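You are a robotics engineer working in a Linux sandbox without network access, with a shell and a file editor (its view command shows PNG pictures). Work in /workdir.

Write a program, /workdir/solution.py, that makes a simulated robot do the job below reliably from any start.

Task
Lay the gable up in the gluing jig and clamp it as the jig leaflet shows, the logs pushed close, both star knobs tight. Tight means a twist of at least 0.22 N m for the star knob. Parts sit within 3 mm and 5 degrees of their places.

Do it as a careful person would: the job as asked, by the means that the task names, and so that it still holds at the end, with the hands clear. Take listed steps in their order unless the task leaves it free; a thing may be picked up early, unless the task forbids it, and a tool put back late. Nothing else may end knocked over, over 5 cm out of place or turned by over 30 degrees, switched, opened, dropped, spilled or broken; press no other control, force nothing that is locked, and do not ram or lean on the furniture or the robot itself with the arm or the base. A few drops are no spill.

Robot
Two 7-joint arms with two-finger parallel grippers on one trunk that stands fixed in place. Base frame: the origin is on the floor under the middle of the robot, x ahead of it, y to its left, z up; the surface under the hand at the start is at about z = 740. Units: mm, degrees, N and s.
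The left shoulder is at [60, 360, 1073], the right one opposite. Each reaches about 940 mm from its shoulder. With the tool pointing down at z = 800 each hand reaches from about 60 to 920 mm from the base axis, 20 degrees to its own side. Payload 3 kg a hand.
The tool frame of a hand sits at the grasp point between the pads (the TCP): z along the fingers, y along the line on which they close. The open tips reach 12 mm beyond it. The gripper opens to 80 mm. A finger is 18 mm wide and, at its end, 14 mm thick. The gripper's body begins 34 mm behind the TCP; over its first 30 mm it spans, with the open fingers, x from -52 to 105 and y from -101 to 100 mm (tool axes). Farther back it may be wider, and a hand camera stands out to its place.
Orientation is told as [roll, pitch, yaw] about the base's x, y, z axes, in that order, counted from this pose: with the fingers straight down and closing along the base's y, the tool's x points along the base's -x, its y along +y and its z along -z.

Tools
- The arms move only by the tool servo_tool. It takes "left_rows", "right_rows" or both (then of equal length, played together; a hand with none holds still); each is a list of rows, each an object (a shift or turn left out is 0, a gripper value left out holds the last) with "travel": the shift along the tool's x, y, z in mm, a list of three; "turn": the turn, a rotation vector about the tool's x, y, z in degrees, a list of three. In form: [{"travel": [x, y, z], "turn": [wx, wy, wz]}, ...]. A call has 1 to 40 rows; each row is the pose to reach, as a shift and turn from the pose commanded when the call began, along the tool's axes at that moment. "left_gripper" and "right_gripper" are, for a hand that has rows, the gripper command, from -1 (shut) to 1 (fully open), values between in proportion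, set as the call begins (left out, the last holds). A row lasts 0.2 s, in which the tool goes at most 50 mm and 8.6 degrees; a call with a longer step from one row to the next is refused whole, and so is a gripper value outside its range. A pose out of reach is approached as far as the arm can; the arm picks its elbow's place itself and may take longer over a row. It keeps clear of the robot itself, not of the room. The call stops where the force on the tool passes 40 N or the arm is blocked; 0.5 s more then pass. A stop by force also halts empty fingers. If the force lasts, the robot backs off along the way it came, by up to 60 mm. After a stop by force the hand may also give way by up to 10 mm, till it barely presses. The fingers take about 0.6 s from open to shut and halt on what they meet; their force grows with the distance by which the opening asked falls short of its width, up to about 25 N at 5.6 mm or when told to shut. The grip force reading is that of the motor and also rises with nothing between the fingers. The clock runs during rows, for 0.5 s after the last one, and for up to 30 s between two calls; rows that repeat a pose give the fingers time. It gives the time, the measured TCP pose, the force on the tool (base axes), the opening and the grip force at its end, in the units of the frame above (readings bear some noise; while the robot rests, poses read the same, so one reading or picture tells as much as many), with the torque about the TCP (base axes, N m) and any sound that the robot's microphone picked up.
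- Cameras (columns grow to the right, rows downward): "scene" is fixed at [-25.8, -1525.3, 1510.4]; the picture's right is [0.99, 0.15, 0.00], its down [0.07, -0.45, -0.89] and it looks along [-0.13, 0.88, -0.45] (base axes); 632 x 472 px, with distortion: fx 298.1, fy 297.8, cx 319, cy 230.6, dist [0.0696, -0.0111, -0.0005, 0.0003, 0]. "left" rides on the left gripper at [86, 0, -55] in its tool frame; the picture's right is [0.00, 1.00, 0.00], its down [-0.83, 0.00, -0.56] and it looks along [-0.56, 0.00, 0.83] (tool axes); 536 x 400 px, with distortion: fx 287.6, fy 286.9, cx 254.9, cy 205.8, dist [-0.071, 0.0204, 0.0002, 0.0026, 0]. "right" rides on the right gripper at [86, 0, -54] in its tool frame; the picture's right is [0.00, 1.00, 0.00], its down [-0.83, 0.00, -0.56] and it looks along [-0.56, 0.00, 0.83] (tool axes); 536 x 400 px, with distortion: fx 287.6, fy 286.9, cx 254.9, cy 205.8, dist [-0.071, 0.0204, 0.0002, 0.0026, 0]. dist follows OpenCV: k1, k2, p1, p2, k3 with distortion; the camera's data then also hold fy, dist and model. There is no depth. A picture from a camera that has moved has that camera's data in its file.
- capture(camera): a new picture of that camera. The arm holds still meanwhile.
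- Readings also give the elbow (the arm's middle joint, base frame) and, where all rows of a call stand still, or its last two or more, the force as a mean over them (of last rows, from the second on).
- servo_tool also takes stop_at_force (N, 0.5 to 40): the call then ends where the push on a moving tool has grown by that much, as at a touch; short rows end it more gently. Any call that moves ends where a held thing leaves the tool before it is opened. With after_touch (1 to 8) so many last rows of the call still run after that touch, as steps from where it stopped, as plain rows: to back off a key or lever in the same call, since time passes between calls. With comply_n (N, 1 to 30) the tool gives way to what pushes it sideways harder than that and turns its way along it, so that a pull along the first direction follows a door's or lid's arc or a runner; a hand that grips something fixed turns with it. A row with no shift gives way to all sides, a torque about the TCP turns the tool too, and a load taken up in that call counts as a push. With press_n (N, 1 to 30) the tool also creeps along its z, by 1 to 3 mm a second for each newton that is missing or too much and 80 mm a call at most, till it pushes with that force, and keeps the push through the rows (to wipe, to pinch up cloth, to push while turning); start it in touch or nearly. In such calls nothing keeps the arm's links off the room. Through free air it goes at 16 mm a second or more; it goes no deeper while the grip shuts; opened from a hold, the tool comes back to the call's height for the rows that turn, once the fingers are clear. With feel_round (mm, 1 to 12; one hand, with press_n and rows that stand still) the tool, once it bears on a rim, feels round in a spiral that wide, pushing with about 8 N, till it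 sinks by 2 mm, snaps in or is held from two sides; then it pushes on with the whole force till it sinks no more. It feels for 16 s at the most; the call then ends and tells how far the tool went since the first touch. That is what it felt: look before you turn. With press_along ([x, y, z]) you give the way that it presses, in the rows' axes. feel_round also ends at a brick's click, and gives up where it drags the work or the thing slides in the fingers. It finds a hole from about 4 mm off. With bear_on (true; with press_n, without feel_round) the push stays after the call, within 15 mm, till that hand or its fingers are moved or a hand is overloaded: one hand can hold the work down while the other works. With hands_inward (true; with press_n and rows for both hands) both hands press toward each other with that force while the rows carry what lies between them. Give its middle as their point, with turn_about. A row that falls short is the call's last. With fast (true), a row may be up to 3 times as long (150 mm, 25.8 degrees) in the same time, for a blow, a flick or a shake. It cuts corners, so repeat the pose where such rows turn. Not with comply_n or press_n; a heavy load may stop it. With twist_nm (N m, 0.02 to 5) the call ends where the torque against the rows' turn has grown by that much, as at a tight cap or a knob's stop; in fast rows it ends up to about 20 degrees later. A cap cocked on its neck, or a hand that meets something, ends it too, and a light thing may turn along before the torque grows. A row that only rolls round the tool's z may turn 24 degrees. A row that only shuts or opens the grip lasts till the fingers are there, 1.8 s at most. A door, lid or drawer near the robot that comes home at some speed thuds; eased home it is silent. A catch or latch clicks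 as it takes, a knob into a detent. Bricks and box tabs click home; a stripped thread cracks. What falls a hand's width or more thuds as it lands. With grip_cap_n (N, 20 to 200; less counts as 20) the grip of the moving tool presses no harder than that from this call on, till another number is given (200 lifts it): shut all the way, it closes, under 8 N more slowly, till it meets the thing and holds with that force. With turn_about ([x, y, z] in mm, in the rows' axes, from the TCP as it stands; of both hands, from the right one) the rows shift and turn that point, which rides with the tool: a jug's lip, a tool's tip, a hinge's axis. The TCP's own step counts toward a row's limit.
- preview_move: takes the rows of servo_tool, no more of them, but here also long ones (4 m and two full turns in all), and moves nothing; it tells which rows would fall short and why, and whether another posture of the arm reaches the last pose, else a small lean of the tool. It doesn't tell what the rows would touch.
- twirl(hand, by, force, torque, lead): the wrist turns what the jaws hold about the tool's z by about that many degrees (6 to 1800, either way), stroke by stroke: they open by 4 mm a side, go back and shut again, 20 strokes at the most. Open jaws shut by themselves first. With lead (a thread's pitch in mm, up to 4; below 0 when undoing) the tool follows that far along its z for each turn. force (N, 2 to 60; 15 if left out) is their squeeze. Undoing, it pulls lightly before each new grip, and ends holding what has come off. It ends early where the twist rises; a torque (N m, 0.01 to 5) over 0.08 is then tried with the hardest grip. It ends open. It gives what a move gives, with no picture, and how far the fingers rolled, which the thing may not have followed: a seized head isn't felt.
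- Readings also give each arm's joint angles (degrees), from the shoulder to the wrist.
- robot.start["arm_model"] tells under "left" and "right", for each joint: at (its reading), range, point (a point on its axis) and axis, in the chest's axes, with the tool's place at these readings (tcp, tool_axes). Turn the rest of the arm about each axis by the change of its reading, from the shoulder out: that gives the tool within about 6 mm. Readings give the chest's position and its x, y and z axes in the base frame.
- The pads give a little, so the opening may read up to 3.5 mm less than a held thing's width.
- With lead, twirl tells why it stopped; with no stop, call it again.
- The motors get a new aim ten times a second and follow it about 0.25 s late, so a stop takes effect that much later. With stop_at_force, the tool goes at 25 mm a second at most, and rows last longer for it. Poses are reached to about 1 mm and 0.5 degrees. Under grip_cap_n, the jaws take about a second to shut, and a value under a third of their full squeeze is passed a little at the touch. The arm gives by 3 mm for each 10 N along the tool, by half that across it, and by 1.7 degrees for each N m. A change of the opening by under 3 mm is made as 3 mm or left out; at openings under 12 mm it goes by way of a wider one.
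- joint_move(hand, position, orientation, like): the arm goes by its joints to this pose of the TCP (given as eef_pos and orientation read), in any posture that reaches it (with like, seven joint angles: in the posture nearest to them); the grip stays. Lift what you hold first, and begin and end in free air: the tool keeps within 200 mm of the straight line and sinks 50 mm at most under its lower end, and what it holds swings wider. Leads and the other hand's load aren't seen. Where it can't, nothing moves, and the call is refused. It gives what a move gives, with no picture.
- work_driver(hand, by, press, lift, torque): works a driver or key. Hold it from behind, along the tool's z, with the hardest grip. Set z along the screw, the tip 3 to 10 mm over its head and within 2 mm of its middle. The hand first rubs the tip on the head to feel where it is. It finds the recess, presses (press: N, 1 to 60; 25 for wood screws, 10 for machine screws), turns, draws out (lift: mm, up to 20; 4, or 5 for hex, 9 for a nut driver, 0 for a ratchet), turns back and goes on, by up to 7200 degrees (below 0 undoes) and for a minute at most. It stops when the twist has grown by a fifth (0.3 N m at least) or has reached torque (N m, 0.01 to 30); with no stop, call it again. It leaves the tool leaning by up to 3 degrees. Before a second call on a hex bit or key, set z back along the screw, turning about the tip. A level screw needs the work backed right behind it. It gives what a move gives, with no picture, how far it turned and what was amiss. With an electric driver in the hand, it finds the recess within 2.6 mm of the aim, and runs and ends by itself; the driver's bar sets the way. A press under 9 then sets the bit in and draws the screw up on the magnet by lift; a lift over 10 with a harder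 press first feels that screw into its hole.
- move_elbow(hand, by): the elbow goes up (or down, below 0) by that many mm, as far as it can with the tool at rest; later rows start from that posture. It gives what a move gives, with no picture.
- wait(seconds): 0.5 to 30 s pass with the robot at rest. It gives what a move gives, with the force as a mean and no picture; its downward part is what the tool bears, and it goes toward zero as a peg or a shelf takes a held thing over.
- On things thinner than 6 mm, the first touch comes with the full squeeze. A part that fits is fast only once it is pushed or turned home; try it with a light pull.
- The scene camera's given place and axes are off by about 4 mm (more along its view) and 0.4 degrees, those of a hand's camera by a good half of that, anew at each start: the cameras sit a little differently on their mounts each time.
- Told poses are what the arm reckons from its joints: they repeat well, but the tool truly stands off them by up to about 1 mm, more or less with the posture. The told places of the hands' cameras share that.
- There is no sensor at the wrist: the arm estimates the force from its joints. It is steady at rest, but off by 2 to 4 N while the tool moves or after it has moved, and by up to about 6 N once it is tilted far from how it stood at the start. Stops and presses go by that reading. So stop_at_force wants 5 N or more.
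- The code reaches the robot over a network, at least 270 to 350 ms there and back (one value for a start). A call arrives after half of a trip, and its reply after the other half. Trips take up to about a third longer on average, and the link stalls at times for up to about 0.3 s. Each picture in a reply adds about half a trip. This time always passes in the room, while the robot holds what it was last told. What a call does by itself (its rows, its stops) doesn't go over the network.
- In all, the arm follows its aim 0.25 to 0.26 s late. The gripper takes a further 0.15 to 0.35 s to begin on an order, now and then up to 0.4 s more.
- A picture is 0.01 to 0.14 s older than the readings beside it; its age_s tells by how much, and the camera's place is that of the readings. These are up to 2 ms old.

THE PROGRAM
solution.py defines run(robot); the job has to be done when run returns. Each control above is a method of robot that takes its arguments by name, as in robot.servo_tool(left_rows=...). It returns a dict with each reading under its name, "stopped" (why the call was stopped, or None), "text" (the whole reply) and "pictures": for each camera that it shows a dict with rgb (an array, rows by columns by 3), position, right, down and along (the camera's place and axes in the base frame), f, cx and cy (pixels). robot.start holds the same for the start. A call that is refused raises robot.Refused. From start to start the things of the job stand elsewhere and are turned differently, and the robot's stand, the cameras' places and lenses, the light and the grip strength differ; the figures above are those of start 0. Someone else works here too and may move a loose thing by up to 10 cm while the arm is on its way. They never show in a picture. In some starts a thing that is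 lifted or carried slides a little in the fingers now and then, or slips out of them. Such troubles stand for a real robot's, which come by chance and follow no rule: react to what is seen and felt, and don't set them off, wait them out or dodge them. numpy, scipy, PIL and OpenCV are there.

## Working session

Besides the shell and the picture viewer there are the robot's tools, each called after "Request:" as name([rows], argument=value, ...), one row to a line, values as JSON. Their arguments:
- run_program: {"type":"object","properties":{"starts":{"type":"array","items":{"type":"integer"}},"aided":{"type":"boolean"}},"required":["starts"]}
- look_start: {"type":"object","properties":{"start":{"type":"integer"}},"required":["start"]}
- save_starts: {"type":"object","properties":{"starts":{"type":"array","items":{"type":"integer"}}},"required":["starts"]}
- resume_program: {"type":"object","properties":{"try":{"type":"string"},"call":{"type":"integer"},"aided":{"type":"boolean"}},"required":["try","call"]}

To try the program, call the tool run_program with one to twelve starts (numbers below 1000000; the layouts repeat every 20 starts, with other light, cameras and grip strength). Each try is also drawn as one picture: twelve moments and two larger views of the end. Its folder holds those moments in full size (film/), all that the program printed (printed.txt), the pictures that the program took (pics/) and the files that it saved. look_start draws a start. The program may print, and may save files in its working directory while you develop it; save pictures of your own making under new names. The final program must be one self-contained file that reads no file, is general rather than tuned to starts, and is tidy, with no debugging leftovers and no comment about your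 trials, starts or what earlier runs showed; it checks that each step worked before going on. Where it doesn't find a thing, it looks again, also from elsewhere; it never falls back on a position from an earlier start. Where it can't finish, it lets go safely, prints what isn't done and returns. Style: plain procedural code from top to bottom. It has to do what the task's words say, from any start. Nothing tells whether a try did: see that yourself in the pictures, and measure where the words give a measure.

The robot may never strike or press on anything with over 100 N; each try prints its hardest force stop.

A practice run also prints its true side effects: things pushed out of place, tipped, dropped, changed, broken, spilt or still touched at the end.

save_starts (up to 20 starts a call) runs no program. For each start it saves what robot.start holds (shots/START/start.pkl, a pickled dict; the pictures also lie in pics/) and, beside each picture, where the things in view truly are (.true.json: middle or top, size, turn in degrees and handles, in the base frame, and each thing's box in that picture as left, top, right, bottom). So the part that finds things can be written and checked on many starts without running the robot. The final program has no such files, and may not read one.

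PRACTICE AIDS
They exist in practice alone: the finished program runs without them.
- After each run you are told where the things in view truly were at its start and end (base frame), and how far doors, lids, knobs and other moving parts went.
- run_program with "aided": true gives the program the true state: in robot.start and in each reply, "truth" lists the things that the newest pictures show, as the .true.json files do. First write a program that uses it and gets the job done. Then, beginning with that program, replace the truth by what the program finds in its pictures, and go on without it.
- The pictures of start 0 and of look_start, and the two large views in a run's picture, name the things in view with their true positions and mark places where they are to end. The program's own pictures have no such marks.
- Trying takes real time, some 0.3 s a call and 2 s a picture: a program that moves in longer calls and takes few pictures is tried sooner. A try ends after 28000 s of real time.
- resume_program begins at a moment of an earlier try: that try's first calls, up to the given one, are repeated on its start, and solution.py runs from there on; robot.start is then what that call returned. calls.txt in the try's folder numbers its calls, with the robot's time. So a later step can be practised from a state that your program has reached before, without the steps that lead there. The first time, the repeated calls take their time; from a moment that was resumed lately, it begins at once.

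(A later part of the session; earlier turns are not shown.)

```bash
cd /workdir && ls && wc -l src/* && cat src/00_head.py src/10_geometry.py src/20_shapes.py
```

```text
dev
pics
runs
shots
solution.py
src
start0
truth_all.txt
   49 src/00_head.py
  129 src/10_geometry.py
   18 src/20_shapes.py
  168 src/30_fit.py
  165 src/40_find.py
  170 src/50_plan.py
   98 src/60_move.py
  318 src/70_steps.py
   62 src/80_run.py
 1177 total
"""Lay the gable up in the gluing jig and clamp it as the leaflet shows.

The four logs are laid and pushed home, peak first. The heel spacers, the clamping bars,
the washers and the star knobs follow, and the knobs are turned tight. Everything is
located by fitting its known edges to the hand cameras' pictures: before it is taken,
while it is held and after it is let go. Lengths are in mm, angles in degrees, forces in N.
"""
from types import SimpleNamespace

import cv2
import numpy as np
from scipy.spatial import ConvexHull
from scipy.spatial.transform import Rotation

# The table and the things on it. The jig's measures count from the middle of its base's top.
TABLE_Z = 740.0
MAP_X, MAP_Y = (150.0, 950.0), (-760.0, 760.0)
BOARD_HEIGHT, JIG_HEIGHT, PEG_HEIGHT = 9.0, 21.0, 8.0
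FENCE_X, STUD_X, PIN_X, POST_Y = 8.95, 34.2, 76.2, 35.0
STUD_TOP, PIN_TOP = 41.0, 23.0
LOG_WIDTH = 19.5
LOGS = ("peak log", "upper log", "lower log", "eaves log")
CLAMP_PARTS = ("bar", "washer", "spacer", "knob")

# For each kind: the mix of log red, green and blue in which it stands out.
CONTRAST = {"jig": (1, 0, -1), "board": (0, 0, -1), "spacer": (1, 0, 0), "bar": (1, 0, -1),
            "washer": (0, 0, 1), "knob": (-1, 0, 0), **dict.fromkeys(LOGS, (1, 0, 0))}
# The share of its edges that must be seen for it to count as found.
FOUND = {"bar": 0.35, "spacer": 0.5, "washer": 0.55, "knob": 0.27, **dict.fromkeys(LOGS, 0.33)}
# Where along it the pads take it, best first: the camera must see an end or a hole.
GRIP_AT = {"peak log": (0, -15, 15), "upper log": (0, -25, 20), "lower log": (-10, -40, 20),
           "eaves log": (-30, -55, 0), "bar": (47, 30, 60, 5), "spacer": (0,), "washer": (0,), "knob": (0,)}

# The robot.
SIDE = {"left": 1, "right": -1}
SHOULDER = np.array([60.0, 360.0, 1073.0])
REACH = 706.0
FINGERS_DOWN = np.diag([-1.0, 1.0, -1.0, 1.0])
FINGER_THICKNESS = 14.0
TRAVEL_Z = TABLE_Z + 105.0
TOUCH_FORCE = 7.0
KNOB_TORQUE, KNOB_PITCH = 0.3, 1.25

# What the program knows as it goes along; start_job fills it.
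job = SimpleNamespace()


class Mishap(Exception):
    """A step did not go as planned and has to be tried again."""
# ---------------------------------------------------------------- geometry

def wrap(angle):
    return (angle + 180.0) % 360.0 - 180.0


def frame(place=(0, 0, 0), angles=(0, 0, 0)):
    """4 x 4 pose from a place and roll, pitch, yaw."""
    pose = np.eye(4)
    pose[:3, :3] = Rotation.from_euler("xyz", angles, degrees=True).as_matrix()
    pose[:3, 3] = place
    return pose


def stepped(step):
    """4 x 4 pose from a shift and a rotation vector."""
    pose = np.eye(4)
    pose[:3, :3] = cv2.Rodrigues(np.radians(step[3:6]))[0]
    pose[:3, 3] = step[:3]
    return pose


def inverse(pose):
    return np.linalg.inv(pose)


def apply(pose, points):
    return np.asarray(points, float) @ pose[:3, :3].T + pose[:3, 3]


def yaw_of(pose):
    return np.degrees(np.arctan2(pose[1, 0], pose[0, 0]))


def tilt_of(pose):
    return np.degrees(np.arccos(np.clip(pose[2, 2], -1, 1)))


def tool_frame(aim):
    """Pose of the tool for an aim [x, y, z, roll, pitch, yaw]."""
    return frame(aim[:3], aim[3:]) @ FINGERS_DOWN


def aim_of(tool, near_yaw):
    """The aim for a tool pose, with the yaw counted on from near_yaw."""
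    angles = Rotation.from_matrix((tool @ FINGERS_DOWN)[:3, :3]).as_euler("xyz", degrees=True)
    angles[2] = near_yaw + wrap(angles[2] - near_yaw)
    return np.r_[tool[:3, 3], angles]


def circle(radius, x=0.0, y=0.0, lobes=0.0, count=24):
    angle = np.arange(count) * 2 * np.pi / count
    radii = radius + lobes * np.cos(6 * angle)
    return np.c_[x + radii * np.cos(angle), y + radii * np.sin(angle)]


def rectangle(x0, x1, y0, y1):
    return np.array([[x0, y0], [x1, y0], [x1, y1], [x0, y1]], float)


def extruded(outline, z0, z1):
    return np.array([[x, y, z] for x, y in outline for z in (z0, z1)])


def convex(corners):
    """The planes round some corners: inside, all of planes @ [x, y, z, 1] are negative."""
    return np.unique(np.round(ConvexHull(corners).equations, 5), axis=0)


def make_shape(prisms, holes=(), spacing=4.0):
    """A body of prisms (anticlockwise outline, foot, top) with holes through it.

    Its edges are sampled as rows of place, direction and the normals of the two faces
    that meet there. Samples of long edges weigh less, so that ends and holes count."""
    rows = []
    for index, (outline, z0, z1) in enumerate(list(prisms) + [(o[::-1], a, b) for o, a, b in holes]):
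        is_hole, is_round = index >= len(prisms), len(outline) > 8
        sides = np.roll(outline, -1, axis=0) - outline
        lengths = np.linalg.norm(sides, axis=1)
        along = np.c_[sides / lengths[:, None], np.zeros(len(sides))]
        outward = np.cross(along, [0, 0, 1])
        owner = 0 if is_hole else index
        for k, corner in enumerate(outline):
            count = max(1, int(round(lengths[k] / spacing)))
            for share in (np.arange(count) + 0.5) / count:
                for z, up in ((z0, -1), (z1, 1)) if z1 - z0 > spacing else ((z1, 1),):
                    wall = [0, 0, up] if is_hole else outward[k]
                    rows.append(np.r_[corner + share * sides[k], z, along[k], wall, 0, 0, up,
                                      0, owner, min(1, 8 / count)])
            count = 0 if is_hole else int(round((z1 - z0) / spacing))
            for z in z0 + (np.arange(count) + 0.5) * (z1 - z0) / max(count, 1):
                rows.append(np.r_[corner, z, 0, 0, 1, outward[k], outward[k - 1], is_round, owner, 1])
    rows = np.array(rows)
    pieces = [extruded(*prism) for prism in prisms]
    return {"points": rows[:, 0:3], "tangents": rows[:, 3:6], "face_a": rows[:, 6:9],
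            "face_b": rows[:, 9:12], "smooth": rows[:, 12] > 0, "owner": rows[:, 13], "weight": rows[:, 14],
            "pieces": pieces, "solids": [convex(piece) for piece in pieces],
            "corners": np.vstack(pieces), "outline": prisms[0][0], "span": prisms[0][1:],
            "round": len(prisms[0][0]) > 8}


def log_shape(length):
    """A mitred log lies along x; its short side faces +y."""
    long, short, half = length / 2, length / 2 - LOG_WIDTH, LOG_WIDTH / 2
    outline = np.array([[-long, -half], [long, -half], [short, half], [-short, half]])
    return make_shape([(outline, -7, 7)], spacing=4.5)


def jig_shape():
    """The jig's base, fence, pins and studs; the gable's peak points along x."""
    head = np.array([[FENCE_X, -35.1], [22.5, -39.4], [22.5, 39.4], [FENCE_X, 35.1]])
    wing = np.array([head[3], head[2], [-65.0, 126.7], [-65.0, 109.1]])
    prisms = [(rectangle(-99.4, 99.4, -137.2, 137.2), -JIG_HEIGHT, 0)]
    prisms += [(outline, 0, 9.65) for outline in (head, wing, (wing * [1, -1])[::-1])]
    for y in (-POST_Y, POST_Y):
        prisms += [(circle(4, PIN_X, y, count=12), 0, PIN_TOP - 0.6), (circle(4, STUD_X, y, count=12), 0, STUD_TOP - 1.5)]
    return make_shape(prisms, spacing=5.0)


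def finger_corners(opening, margin=0.0):
    """Corners of the four convex pieces that make the two fingers, in the tool frame."""
    pieces = []
    for side in (-1, 1):
        for levels in (((12.0 + margin, 0, 14.5, 9), (-5.5 - margin, 0, 16, 9)),
                       ((-5.5, 7, 16, 9.5), (-22, 13, 27, 11), (-36, 13, 27, 11))):
            pieces.append(np.array([[x * (half + margin), side * (opening / 2 + y), z]
                                    for z, inner, outer, half in levels for x in (-1, 1)
                                    for y in (inner - margin, outer + margin)]))
    return pieces
SHAPES = {
    "jig": jig_shape(),
    "board": make_shape([(rectangle(-150, 150, -145, 145), -BOARD_HEIGHT, 0)], spacing=10.0),
    "peg": make_shape([(circle(7), -10, 6)]),
    **{name: log_shape(109 + 2 * LOG_WIDTH * row) for row, name in enumerate(LOGS)},
    "spacer": make_shape([(circle(13.05, count=32), -7, 7)], [(circle(4.1, count=16), -7, 7)], 3.0),
    "bar": make_shape([(rectangle(-81.8, 81.8, -10.75, 10.75), -6, 6)],
                      [(circle(4.7, x, count=16), -6, 6) for x in (26, 68)], 5.0),
    "washer": make_shape([(circle(12.1, count=32), -1.5, 1.5)], [(circle(4.5, count=16), -1.5, 1.5)]),
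    "knob": make_shape([(circle(16.95, lobes=1.9, count=48), -2, 10.3), (circle(9.4), -10.5, -2)],
                       [(circle(4.7, count=20), -10.5, 10.3)], 3.0),
}

# The leaflet's steps: each part and its place in the jig.
STEPS = [(name, frame((FENCE_X - LOG_WIDTH * (row + 0.5), 0, 7), (0, 0, -90))) for row, name in enumerate(LOGS)]
STEPS += [(kind, frame((x, y, z))) for kind, x, z in
          (("spacer", PIN_X, 7), ("bar", STUD_X - 26, 20), ("washer", STUD_X, 27.5), ("knob", STUD_X, 39.5))
          for y in (POST_Y, -POST_Y)]
```

```bash
cd /workdir && cat src/30_fit.py src/40_find.py
```

```text
# ---------------------------------------------------------------- fitting shapes to pictures

def make_view(picture, hand, tool, opening):
    """A picture with all that is needed to compare shapes with it."""
    camera = np.eye(4)
    camera[:3, :3] = Rotation.from_matrix(np.array([picture[k] for k in ("right", "down", "along")]).T).as_matrix()
    camera[:3, 3] = picture["position"]
    raw = np.asarray(picture["rgb"], np.float32)
    image = cv2.GaussianBlur(raw, (0, 0), 0.8)
    slope = np.abs(cv2.Sobel(image, cv2.CV_32F, 1, 1, ksize=3)).mean(axis=2)
    back = inverse(tool)
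    return {"hand": hand, "camera": camera, "tool": tool, "opening": opening, "image": image,
            "noise": 0.15 + 0.25 * float(np.median(slope)),
            "lens": (picture["f"], picture.get("fy", picture["f"]), picture["cx"], picture["cy"],
                     *picture.get("dist", (0, 0, 0, 0, 0))),
            "fingers": [convex(piece) @ back for piece in finger_corners(opening, 1.0)]}


def camera_of(view):
    """The camera's true pose: the told one, corrected for how it sits on its mount."""
    return view["camera"] @ job.mount[view["hand"]]


def pixels(view, local):
    """Picture coordinates of points given in the camera's frame."""
    fx, fy, cx, cy, k1, k2, p1, p2, k3 = view["lens"]
    depth = np.maximum(local[..., 2], 1.0)
    x, y = np.clip(local[..., 0] / depth, -1.5, 1.5), np.clip(local[..., 1] / depth, -1.5, 1.5)
    r = x * x + y * y
    gain = 1 + r * (k1 + r * (k2 + r * k3))
    return np.stack([fx * (x * gain + 2 * p1 * x * y + p2 * (r + 2 * x * x)) + cx,
                     fy * (y * gain + p1 * (r + 2 * y * y) + 2 * p2 * x * y) + cy], axis=-1)


def project(view, points):
    return pixels(view, apply(inverse(camera_of(view)), points))


def in_picture(view, at, margin=3):
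    height, width = view["image"].shape[:2]
    return np.all((at > margin) & (at < [width - 1 - margin, height - 1 - margin]), axis=-1)


def sample(image, at):
    at = at.astype(np.float32)
    return cv2.remap(image, at[..., 0], at[..., 1], cv2.INTER_LINEAR, borderMode=cv2.BORDER_REPLICATE)


def hidden_by(planes, points, eye):
    """Which points have the convex solid between them and the eye."""
    near = points @ planes[:, :3].T + planes[:, 3]
    far = planes[:, :3] @ eye + planes[:, 3]
    crossing = near / np.where(np.abs(near - far) < 1e-9, 1e-9, near - far)
    enters = np.where(near > 0, np.where(far < near, crossing, 9.0), 0.0).max(axis=1)
    leaves = np.where((near <= 0) & (far > 0), crossing, 1.0).min(axis=1)
    return leaves - enters > 0.004


def solids_of(things):
    return [planes @ inverse(thing.pose) for thing in things for planes in SHAPES[thing.kind]["solids"]]


def visible_edges(view, kind, pose, others=()):
    """Indices of the shape's edge samples that this view can show."""
    shape = SHAPES[kind]
    eye = camera_of(view)[:3, 3]
    local_eye = apply(inverse(pose), eye)
    sight = local_eye - shape["points"]
    sight /= np.linalg.norm(sight, axis=1)[:, None]
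    a, b = (shape["face_a"] * sight).sum(axis=1), (shape["face_b"] * sight).sum(axis=1)
    shown = np.where(shape["smooth"], a * b < 0, (a > 0.1) | (b > 0.1))
    points = apply(pose, shape["points"])
    index = np.flatnonzero(shown & in_picture(view, project(view, points)))
    if len(shape["solids"]) > 1:
        for owner, planes in enumerate(shape["solids"]):
            index = index[(shape["owner"][index] == owner) | ~hidden_by(planes, shape["points"][index], local_eye)]
    for planes in list(others) + view["fingers"]:
        index = index[~hidden_by(planes, points[index], eye)]
    return index


def find_edges(view, at, normal, span):
    """How far along each normal the picture has its edge, and how sure that is (0 to 1)."""
    offsets = np.arange(-np.ceil(span) - 3, np.ceil(span) + 4)
    line = at[:, None] + offsets[None, :, None] * normal[:, None]
    tangent = (normal[:, ::-1] * [1, -1])[:, None]
    left, middle, right = (sample(view["image"], line + shift * tangent) for shift in (-1.3, 0, 1.3))
    profile = (left + middle + right) / 3
    slope = np.linalg.norm(profile[:, 2:] - profile[:, :-2], axis=2) / 2
    askew = np.linalg.norm(right - left, axis=2)[:, 1:-1] / 2.6
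    before, peak, after = slope[:, 1:-3], slope[:, 2:-2], slope[:, 3:-1]
    floor = np.minimum(slope[:, :-4], slope[:, 4:])
    clear = np.maximum(peak - floor, 0) / (view["noise"] + 0.01 * profile[:, 3:-3].mean(axis=2))
    sure = (peak >= before) * (peak > after) * clear ** 2 / (clear ** 2 + 4) * np.exp(-4 * (askew[:, 2:-2] / (peak + 1e-6)) ** 2)
    where = offsets[3:-3] + 0.5 * (before - after) / np.minimum(before - 2 * peak + after, -1e-6)
    best = np.argmax(sure * np.log(2 + clear) * np.exp(-np.minimum((where / span) ** 2, 50)), axis=1)
    rows = np.arange(len(at))
    return np.clip(where[rows, best], -span - 1, span + 1), sure[rows, best]


def edge_terms(view, kind, pose, index, span):
    """Misses of the edge samples, their sureness, and their change with a step of the camera."""
    shape = SHAPES[kind]
    to_camera = inverse(camera_of(view)) @ pose
    local = apply(to_camera, shape["points"][index])
    moved = pixels(view, local + 0.1 * np.r_[np.zeros((1, 3)), np.eye(3)][:, None])
    change = np.moveaxis(moved[1:] - moved[0], 0, 2) * 10
    tangent = np.einsum("nij,nj->ni", change, shape["tangents"][index] @ to_camera[:3, :3].T)
    normal = tangent[:, ::-1] * [1, -1] / (np.linalg.norm(tangent, axis=1)[:, None] + 1e-9)
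    miss, sure = find_edges(view, moved[0], normal, span)
    pull = np.einsum("ni,nij->nj", normal, change)
    return miss, sure, local, pull, to_camera


def fit(views, kind, start, slack, others=(), spans=(6, 6, 4, 4, 2.5, 2.5, 1.5), axes=None, mount_slack=None):
    """Fit a shape's pose to the edges in the views, searching so many pixels (spans) in turn.

    slack is how far the pose may plausibly be from start, along and about the given axes
    (the base's if none). With mount_slack the camera's seat on its mount is fitted as well."""
    hand = views[0]["hand"]
    pivot = np.eye(4) if axes is None else axes.copy()
    pivot[:3, 3] = start[:3, 3]
    prior = 1 / np.r_[slack, np.full(6, 1e-6) if mount_slack is None else mount_slack] ** 2
    total, pose, mount = np.zeros(12), start, job.mount[hand]
    for count, span in enumerate(spans):
        if count % 2 == 0:
            shown = [visible_edges(view, kind, pose, others) for view in views]
        matrix, vector = np.diag(prior), -prior * total
        for view, index in zip(views, shown):
            if len(index) < 8:
                continue
            miss, sure, local, pull, to_camera = edge_terms(view, kind, pose, index, span)
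            turn = camera_of(view)[:3, :3].T @ pivot[:3, :3]
            lever = np.radians(np.cross(local - to_camera[:3, 3], pull))
            rows = np.c_[pull @ turn, lever @ turn, -pull, -np.radians(np.cross(local, pull))]
            weight = sure / (1 + (2.5 * miss / span) ** 2) ** 2
            matrix += rows.T @ (rows * weight[:, None])
            vector += rows.T @ (weight * miss)
        total += np.linalg.solve(matrix, vector)
        pose = pivot @ stepped(total[:6]) @ inverse(pivot) @ start
        if mount_slack is not None:
            job.mount[hand] = mount @ stepped(total[6:])
    return pose


def support(views, kind, pose, others=(), whole=False):
    """The share of a shape's edges that the views bear out; with whole, its weakest side counts too."""
    shape = SHAPES[kind]
    seen, expected = np.zeros((2, len(shape["points"])))
    for view in views:
        index = visible_edges(view, kind, pose, others)
        if len(index) >= 8:
            miss, sure = edge_terms(view, kind, pose, index, 1.5)[:2]
            seen[index] += sure * np.exp(-0.5 * (miss / 0.9) ** 2) * shape["weight"][index]
            expected[index] += shape["weight"][index]
    share = seen.sum() / max(expected.sum(), 25)
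    if whole and not shape["round"]:
        crosswise = np.abs(shape["tangents"][:, 0]) < 0.9
        groups = [~crosswise] + [crosswise & (side * shape["points"][:, 0] > 0) for side in (-1, 1)]
        share = np.sqrt(share * min(seen[group].sum() / max(expected[group].sum(), 4) for group in groups))
    return share


def best_fit(views, kind, starts, slack, others=(), whole=False, **options):
    """The best of the fits from several starting poses, as a thing with a kind, pose and score."""
    poses = [fit(views, kind, start, slack, others, **options) for start in starts]
    scores = [support(views, kind, pose, others, whole) for pose in poses]
    return SimpleNamespace(kind=kind, pose=poses[np.argmax(scores)], score=max(scores), views=views)
# ---------------------------------------------------------------- finding things

def grid(step):
    """The x and y of a map of the work area: x grows along its rows, y down its columns."""
    return np.meshgrid(np.arange(MAP_X[0], MAP_X[1], step), np.arange(MAP_Y[0], MAP_Y[1], step))


def height_map(things, margin=0):
    """The height of the table and the things on it, mm by mm, with each widened by margin."""
    heights = np.full(grid(1.0)[0].shape, job.table_z, np.float32)
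    pieces = [apply(thing.pose, piece) for thing in things for piece in SHAPES[thing.kind]["pieces"]]
    for corners in sorted(pieces, key=lambda piece: piece[:, 2].max()):
        hull = cv2.convexHull(np.round((corners[:, :2] - [MAP_X[0], MAP_Y[0]]) * 16).astype(np.int32))
        cv2.fillConvexPoly(heights, hull, float(corners[:, 2].max()), shift=4)
    return cv2.dilate(heights, cv2.getStructuringElement(cv2.MORPH_ELLIPSE, (2 * margin + 1,) * 2))


def height_at(heights, points):
    cells = np.clip(np.round(points[:, :2] - [MAP_X[0], MAP_Y[0]]).astype(int), 0, np.array(heights.shape[::-1]) - 1)
    return heights[cells[:, 1], cells[:, 0]]


def placed_things():
    return [SimpleNamespace(kind=STEPS[step][0], pose=job.jig @ place) for step, place in job.placed.items()]


def all_things(but=None):
    things = [SimpleNamespace(kind="jig", pose=job.jig)] + list(job.boards.values()) + job.pegs
    return things + placed_things() + [part for part in job.loose if part is not but]


def top_view(view, height, depth=MAP_X):
    """The slopes of the picture's log colours as laid on a level plane, and where it shows that."""
    x, y = grid(2.0)
    at = project(view, np.dstack([x, y, np.full_like(x, height)]))
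    free = np.ones(view["image"].shape[:2], np.uint8)
    for piece in finger_corners(view["opening"], 3.0):
        cv2.fillConvexPoly(free, cv2.convexHull(project(view, apply(view["tool"], piece)).astype(np.int32)), 0)
    colours = cv2.GaussianBlur(sample(np.log(view["image"] + 4), at), (0, 0), 1.0)
    shown = in_picture(view, at, 5) & (sample(free, at) > 0) & (x > depth[0]) & (x < depth[1])
    return np.array(np.gradient(colours, axis=(1, 0))), shown


def outline_stamp(outline, yaw):
    """The slopes round a turned outline on the map, with its ends as strong as its sides."""
    half = int(np.linalg.norm(outline, axis=1).max() / 2) + 6
    turn = frame(angles=(0, 0, yaw))[:2, :2]
    area = np.zeros((2 * half + 1, 2 * half + 1), np.uint8)
    cv2.fillPoly(area, [np.round((outline @ turn.T / 2 + half) * 16).astype(np.int32)], 255, shift=4)
    slopes = np.dstack(np.gradient(cv2.GaussianBlur(area.astype(np.float32), (0, 0), 1.2), axis=(1, 0))) @ turn
    return np.float32(slopes / np.abs(slopes).sum(axis=(0, 1)) / 2 @ turn.T)


def spot(top_views, kind, count, known=()):
    """The likeliest places [x, y, yaw] of a thing's outline in the top views, apart from known things."""
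    seen = sum(shown.astype(np.float32) for _, shown in top_views)
    left, top, width, height = cv2.boundingRect((seen > 0).astype(np.uint8))
    box = np.s_[..., top:top + height, left:left + width]
    taken = (height_map(known, 2)[::2, ::2] > job.table_z + 1)[box]
    field = 0
    for slopes, shown in top_views:
        slope = (slopes @ np.float32(CONTRAST[kind]))[box]
        field = field + slope * shown[box] / np.sqrt((slope ** 2).sum(axis=0) + 0.003) / np.maximum(seen[box], 1)
    outline = SHAPES[kind]["outline"]
    radius = np.linalg.norm(outline, axis=1).max()
    if SHAPES[kind]["round"]:
        outline, yaws = circle(radius), [0]
    else:
        yaws = np.arange(0, 360 if kind in LOGS else 180, 360 / radius)
    best, best_yaw = np.zeros((2, height, width), np.float32)
    for yaw in yaws:
        stamp = outline_stamp(outline, yaw)
        match = sum(cv2.filter2D(field[k], -1, stamp[..., k], borderType=cv2.BORDER_CONSTANT) for k in (0, 1))
        match = np.abs(match) if kind == "washer" else match
        best_yaw[match > best] = yaw
        best = np.maximum(best, match)
    best[taken] = 0
    x, y = (values[box] for values in grid(2.0))
    places = []
    while len(places) < count and best.max() > 0.25:
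        peak = np.unravel_index(np.argmax(best), best.shape)
        places.append((x[peak], y[peak], best_yaw[peak]))
        best[np.hypot(x - x[peak], y - y[peak]) < 22] = 0
    return places


def attitudes(kind, yaw, by_a_step):
    """How a part may lie: flat, and otherwise. Only by a step can it lean."""
    turns = [frame(angles=(0, 0, turn)) for turn in {"bar": (0, 180), "knob": (0, 30)}.get(kind, (0,))]
    if SHAPES[kind]["round"]:
        tilts = {"spacer": [90], "knob": [39, 90, 180], "washer": []}[kind] + [22] * by_a_step
        tipped = [(0, tilt, way) for tilt in tilts for way in range(0, 360, 360 if tilt == 180 else 45)]
    else:
        tipped = [(roll, 0, yaw) for roll in [-90, 90] + [-30, 0, 30] * by_a_step]
    return ([frame(angles=(0, 0, yaw)) @ turn for turn in turns],
            [frame(angles=angles) @ turn for angles in tipped for turn in turns])


def identify(views, kind, x, y, yaw, heights):
    """The pose in which a part near x, y best explains the views."""
    shape = SHAPES[kind]
    under = height_at(heights, apply(frame((x, y, 0), (0, 0, yaw)), shape["points"] * [1.05, 1.3, 1]))
    by_a_step = int(np.ptp(under) > 3)
    levels = set(np.percentile(under, (0, 50, 100), method="nearest"))
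    levels |= {level + PEG_HEIGHT for level in levels if kind == "washer"}
    flat, tipped = attitudes(kind, yaw, by_a_step)
    parts = []
    for turned, level in [(turned, level) for turned in flat for level in levels] + [(t, None) for t in tipped]:
        start = frame((x, y, (level or np.mean(under)) - apply(turned, shape["corners"])[:, 2].min())) @ turned
        slack = [5, 5, 0.7, 0.4, 0.4, 8] if level else [5, 5, 4, 12, 12, 12]
        part = best_fit(views, kind, [start], slack, whole=True, spans=(8, 8, 5, 4, 2.5, 2.5, 1.5))
        if level or by_a_step or tilt_of(part.pose) > 30:
            part.score *= resting_well(part, heights) * (1.0 if level else 0.9)
            parts.append(part)
    return max(parts, key=lambda part: part.score)


def resting_well(part, heights):
    """1 for a part that lies on what is under it; less as it sinks into that or floats."""
    points = apply(part.pose, SHAPES[part.kind]["points"])
    gaps = points[:, 2] - height_at(heights, points)
    floats = gaps.min() - (PEG_HEIGHT + 3) * (part.kind == "washer")
    return np.exp(-(max(-np.percentile(gaps, 10) - 3, floats - 3, 0) / 4) ** 2)


def identify_again(views, part):
    """Try all the ways a part may lie once more, now centred on it."""
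    heights = height_map(all_things(but=part))
    again = identify(views, part.kind, *part.pose[:2, 3], yaw_of(part.pose), heights)
    same = best_fit(views, part.kind, [part.pose], slack_of(part), whole=True)
    same.score *= 0.9 * resting_well(same, heights)
    return max(again, same, key=lambda part: part.score)


def slack_of(part):
    """How far a closer look may shift and turn a part that has been found."""
    return [3, 3, 0.7, 0.3, 0.3, 4] if tilt_of(part.pose) < 2 else [3, 3, 3, 6, 6, 6]


def find_parts(views, kinds):
    """Add the loose parts of these kinds that the views show to those that are known."""
    tops = [top_view(view, job.table_z + 21, job.jig[0, 3] + np.array([-270, 195])) for view in views]
    for kind in kinds:
        missing = sum(name == kind and step not in job.placed for step, (name, _) in enumerate(STEPS))
        if missing <= sum(part.kind == kind for part in job.loose):
            continue
        heights = height_map(all_things())
        known = job.loose + [thing for thing in placed_things() if thing.kind == kind or kind in LOGS]
        parts = [identify(views, kind, *place, heights) for place in spot(tops, kind, missing + 2, known)]
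        parts = [identify_again(views, part) for part in parts if part.score > 0.6 * FOUND[kind]]
        for part in sorted(parts, key=lambda part: -part.score):
            apart = all(np.linalg.norm(part.pose[:2, 3] - other.pose[:2, 3]) > 15 for other in job.loose)
            if part.score > FOUND[kind] and apart and missing > sum(other.kind == kind for other in job.loose):
                job.loose.append(part)


def find_board(views, side):
    """Note the board on that side of the jig, if the views show it."""
    tops = [top_view(view, job.table_z + BOARD_HEIGHT) for view in views]
    starts = [frame((x, y, job.table_z + BOARD_HEIGHT), (0, 0, yaw + turn))
              for x, y, yaw in spot(tops, "board", 1) for turn in (0, 90)]
    if starts:
        board = best_fit(views, "board", starts, [5, 5, 0.5, 0.1, 0.1, 3])
        if board.score > 0.25:
            job.boards[side] = board
```

```bash
cd /workdir && cat src/50_plan.py src/60_move.py
```

```text
# ---------------------------------------------------------------- planning

def shoulder_of(hand):
    return SHOULDER * [1, SIDE[hand], 1]


def stretch(hand, tool):
    """How far the arm has to stretch for a tool pose; its last joint sits 88 mm off the tool's axis."""
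    wrist = apply(tool, [0, 0, -207]) - shoulder_of(hand)
    along = wrist @ tool[:3, 2]
    return np.hypot(along, np.linalg.norm(wrist - along * tool[:3, 2]) - 88)


def strain(hand, tool):
    """The aim that gives a tool pose, and how awkward that is for the arm (infinite if out of reach)."""
    x, y, _ = tool[:3, 3] - shoulder_of(hand)
    bearing = np.degrees(np.arctan2(y, x))
    middle = bearing - 45 * SIDE[hand]
    aim = aim_of(tool, middle)
    length = stretch(hand, tool)
    cost = (0.004 * abs(aim[5] - bearing) + 0.12 * max(abs(aim[5] - middle) - 145, 0)
            + 0.02 * abs(bearing) + 0.1 * max(length - REACH + 15, 0) + 0.03 * tilt_of(tool @ FINGERS_DOWN))
    return aim, cost if length < REACH else np.inf


def within_reach(hand, aim):
    """The aim, drawn toward the shoulder as far as needed."""
    aim = np.array(aim, float)
    while stretch(hand, tool_frame(aim)) > REACH - 10:
        aim[:2] += 0.02 * (shoulder_of(hand)[:2] - aim[:2])
    return aim


def camera_aim(hand, place, pitch):
    """The aim that puts the hand's camera at a place, looking forward and down."""
    aim = np.r_[0, 0, 0, 0, pitch, 0.0]
    aim[:3] = place - apply(tool_frame(aim), [86, 0, -55])
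    return within_reach(hand, aim)


def hand_points(opening):
    """Points on the undersides of the fingers, the gripper's body, its camera and the wrist."""
    def patch(x0, x1, y0, y1, z, step):
        xs, ys = (np.linspace(a, b, int(np.ceil((b - a) / step)) + 1) for a, b in ((x0, x1), (y0, y1)))
        return [[x, y, z] for x in xs for y in ys]

    inner = opening / 2
    finger = (patch(-9, 9, inner, inner + FINGER_THICKNESS, 12, 3.5) + patch(-9, 9, inner + 15, inner + 15, 2, 6)
              + patch(-10, 10, inner + 17, inner + 17, -6, 5) + patch(-11, 11, inner + 22, inner + 27, -18, 6))
    body = (patch(-21, 21, -103, 103, -31, 7) + patch(-54, -25, -21, 21, -40, 7) + patch(70, 110, -46, 46, -44, 8)
            + patch(-62, 62, -62, 62, -110, 62) + patch(-75, 75, -75, 75, -220, 75))
    return np.vstack([finger, np.array(finger) * [1, -1, 1], body])


def rise_needed(heights, points):
    return max(float(np.max(height_at(heights, points) + 1.0 - points[:, 2])), 0.0)


def intrusion(points):
    """How far points reach into the room behind the jig, where the leaflets lean back."""
    return max(float(np.max(points[:, 0] - 0.72 * (points[:, 2] - job.table_z))) - job.bench[0] - 300, 0.0)


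def on_edge(kind, pose):
    return not SHAPES[kind]["round"] and abs(pose[2, 1]) > 0.8


def grips(part):
    """Ways to take a part: tool poses, each with the line that the pads are to cover and a cost."""
    shape = SHAPES[part.kind]
    foot, top = shape["span"]
    pose = part.pose @ frame((0, 0, (foot + top) / 2))
    width, half = np.ptp(shape["outline"][:, 1]), (top - foot) / 2
    if on_edge(part.kind, pose):
        pose, width, half = pose @ frame(angles=(-90 * np.sign(pose[2, 1]), 0, 0)), 2 * half, width / 2
    leaning = tilt_of(pose) > 5
    pitches = (0, 12, -12, 24, -24) + tuple(range(-180, 180, 12) if leaning else ())
    for rank, offset in enumerate(GRIP_AT[part.kind]):
        line = apply(pose, np.linspace([offset, 0, -half], [offset, 0, half], 15))
        for spin in range(0, 360, 15 if shape["round"] else 180):
            for pitch in set(pitches):
                for roll in (0, -7, 7, -14, 14) if leaning and not shape["round"] else (0,):
                    tool = pose @ frame((offset, 0, 0), (roll, pitch, spin)) @ frame((0, 0, 8)) @ FINGERS_DOWN
                    stays_tipped = max(pitch - 28, -50 - pitch, 0)
                    if tool[2, 2] < -0.6:
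                        yield tool, line, width, 0.7 * rank + 0.1 * (abs(roll) + min(abs(pitch), 30)) + 0.3 * stays_tipped


def held_pose(kind, tool, pose):
    """A part's pose in the tool frame once the pads have centred it and squared it up."""
    held = inverse(tool) @ pose
    held[1, 3] = 0.0
    if SHAPES[kind]["round"]:
        across = np.array([0.0, 1.0, 0.0]) - held[1, 2] * held[:3, 2]
    else:
        across = held[:3, 1 + np.argmax(np.abs(held[1, 1:3]))]
    across = across * np.sign(across[1]) / np.linalg.norm(across)
    held[:3, :3] = Rotation.align_vectors([[0, 1, 0]], [across])[0].as_matrix() @ held[:3, :3]
    return held


def plan_placing(hand, kind, held, place, heights):
    """The best aim for holding a part at its place, and its cost (infinite if there is none)."""
    best = None, np.inf
    if kind == "knob" and held[2, 2] > -np.cos(np.radians(5)):
        return best
    points = hand_points(np.ptp(SHAPES[kind]["outline"][:, 1]) + 7)
    for spin in range(0, 360, 15) if SHAPES[kind]["round"] else [0]:
        tool = place @ frame(angles=(0, 0, spin)) @ inverse(held)
        aim, cost = strain(hand, tool)
        cost += 0.1 * intrusion(apply(tool, points))
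        if cost < best[1] and tool[2, 2] < -0.75 and rise_needed(heights, apply(tool, points)) < 2 + 5 * (kind == "washer"):
            best = aim, cost
    return best


def plan_grasp(part, step, hands=tuple(SIDE)):
    """The best way to take a part, counting how it can then be put in its place."""
    others = all_things(but=part)
    rooms = [(7.0, height_map(others, 4), 0.0), (2.5, height_map(others, 1), 2.5)]
    options = []
    for ideal, line, width, cost in grips(part):
        for gap, heights, cramped in rooms:
            points = apply(ideal, hand_points(width + 2 * gap))
            tool = frame((0, 0, rise_needed(heights, points))) @ ideal
            x, _, z = apply(inverse(tool), line).T
            covered = np.mean((np.abs(x) < 8.5) & (z > -5.5) & (z < 12))
            for hand in hands if covered > 0.05 else ():
                aim, awkward = strain(hand, tool)
                failures = sum(np.abs(aim - failed).max() < 10 for failed in job.failed_aims)
                total = cost + cramped + awkward + 25 * max(0.7 - covered, 0) + 0.15 * intrusion(points) + 4 * failures
                options.append(SimpleNamespace(hand=hand, aim=aim, tool=tool, width=width, opening=width + 2 * gap,
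                                               shallow=covered < 0.35, cost=total))
    best, heights = None, height_map(others, 1)
    for option in sorted(options, key=lambda option: option.cost):
        if option.cost >= (np.inf if best is None else best.cost):
            break
        held = held_pose(part.kind, option.tool, part.pose)
        option.cost += min(plan_placing(option.hand, part.kind, held, set_down_pose(step), heights)[1], 14)
        if best is None or option.cost < best.cost:
            best = option
    if best is None:
        raise Mishap(f"the {part.kind} cannot be reached")
    return best


def set_down_pose(step):
    """Where a step's part is let go: a log short of its place, to leave room for the finger."""
    kind, place = STEPS[step]
    return job.jig @ frame((-23 * (kind in LOGS), 0, 0)) @ place


def plan_setting_aside(hand, kind, held):
    """The aim that stands a held part as upright as can be on the free table before the jig."""
    heights = height_map(all_things(), 10)
    shape, options = SHAPES[kind], []
    points = hand_points(np.ptp(shape["outline"][:, 1]) + 20)
    for y in (0, -60, 60, -120, 120):
        for yaw in (0, 90, -90) if shape["round"] else (90, -90):
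            for pitch in range(-30, 54, 3):
                tool = tool_frame([0, 0, 0, 0, pitch, yaw])
                pose = tool @ held
                lowest = apply(pose, shape["corners"])[:, 2].min()
                shift = frame(job.bench + [-pose[0, 3], y - pose[1, 3], -lowest])
                drop = max(rise_needed(heights, apply(shift @ tool, points)),
                           rise_needed(heights, apply(shift @ pose, shape["points"])) - 1)
                aim, cost = strain(hand, frame((0, 0, drop)) @ shift @ tool)
                slant = tilt_of(pose) if shape["round"] else np.degrees(np.arcsin(abs(pose[2, 0])))
                options.append((cost + 0.2 * slant + drop + 0.01 * abs(y), aim))
    return min(options, key=lambda option: option[0])[1]
# ---------------------------------------------------------------- moving and looking

def told_aim(hand):
    """The hand's pose as read, with the yaw counted on through the wrist's whole range."""
    aim = np.r_[job.reply[f"{hand}_eef_pos"], job.reply[f"{hand}_orientation"]].astype(float)
    joints = job.reply[f"{hand}_joint angles"]
    near = (joints[6] - joints[0] - joints[2]) * SIDE[hand]
    aim[5] = near + wrap(aim[5] - near)
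    return aim


def opening_of(hand):
    return job.reply[f"{hand}_gripper_width"]


def raised(aim, by):
    return np.asarray(aim, float) + [0, 0, by, 0, 0, 0]


def play(hand, aims, opening=None, **options):
    """Send one call of rows through the aims, and tell whether it was stopped."""
    back = inverse(tool_frame(job.aim[hand]))
    steps = [back @ tool_frame(aim) for aim in aims]
    options[f"{hand}_rows"] = [{"travel": step[:3, 3].tolist(),
                                "turn": Rotation.from_matrix(step[:3, :3]).as_rotvec(degrees=True).tolist()}
                               for step in steps]
    if opening is not None:
        options[f"{hand}_gripper"] = float(np.clip(opening / 40 - 1, -1, 1))
    job.reply = job.robot.servo_tool(**options)
    error = told_aim(hand) - aims[-1]
    on_course = not job.reply["stopped"] and np.abs(error).max() < 2.5 and "press_n" not in options
    job.aim[hand] = aims[-1] + 0.2 * error if on_course else told_aim(hand)
    if job.held and opening is None and opening_of(hand) < job.held.width - 5:
        kind, job.held = job.held.kind, None
        raise Mishap(f"the {kind} slipped out of the fingers")
    return bool(job.reply["stopped"])


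def glide(hand, *goals, opening=None, pace=45.0):
    """Move through free air, easing into and out of each goal."""
    aims, here = [], job.aim[hand]
    for goal in goals:
        change = goal - here
        if np.abs(change).max() > 0.05 or not aims:
            count = int(np.ceil(max(np.linalg.norm(change[:3]) / pace, np.linalg.norm(change[3:]) / 7.5))) + 1
            shares = np.r_[0.5, np.ones(max(count - 2, 0)), 0.5]
            aims += [here + change * share for share in np.cumsum(shares) / shares.sum()]
        here = goal
    for first in range(0, len(aims), 40):
        if play(hand, aims[first:first + 40], opening if first == 0 else None):
            raise Mishap(f"the {hand} hand was stopped on its way: {job.reply['stopped'][:90]}")


def creep(hand, *goals, pace=2.0):
    """Move slowly through the goals till something is touched, and tell whether it was."""
    aims, here = [], job.aim[hand]
    for goal in goals:
        count = max(int(np.ceil(np.linalg.norm((goal - here)[:3]) / pace)), 1)
        aims += list(np.linspace(here, goal, count + 1)[1:])
        here = goal
    return any(play(hand, aims[first:first + 40], stop_at_force=TOUCH_FORCE) for first in range(0, len(aims), 40))


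def set_jaws(hand, opening):
    play(hand, [job.aim[hand]], opening)


def travel(hand, goal, opening=None):
    """Rise clear of everything, cross over, turning well away from the leaflets, and come down."""
    level = TRAVEL_Z
    for aim in (job.aim[hand], goal) if job.held else ():
        corners = apply(tool_frame(aim) @ job.held.pose, SHAPES[job.held.kind]["corners"])
        level = max(level, aim[2] - corners[:, 2].min() + job.table_z + 88)
    ends = [np.r_[aim[:2], max(aim[2], level), aim[3:]] for aim in (job.aim[hand], goal)]
    if abs(ends[0][5] - ends[1][5]) > 15:
        ends[1:1] = [np.r_[min(aim[0], job.bench[0] + 235 + 0.7 * (aim[2] - TRAVEL_Z)), aim[1:]] for aim in ends]
    glide(hand, *ends, goal, opening=opening)


def park(hand):
    travel(hand, np.array([400.0, 450.0 * SIDE[hand], 1050.0, 0, 0, 0]), 80)


def use(hand):
    """Make room for this hand by parking the other one."""
    if job.hand not in (None, hand):
        park(job.hand)
    job.hand = hand


def look(hand):
    picture = job.robot.capture(camera=hand)["pictures"][hand]
    return make_view(picture, hand, tool_frame(told_aim(hand)), opening_of(hand))


def look_from(hand, aim):
    travel(hand, within_reach(hand, aim), 80)
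    return look(hand)
```

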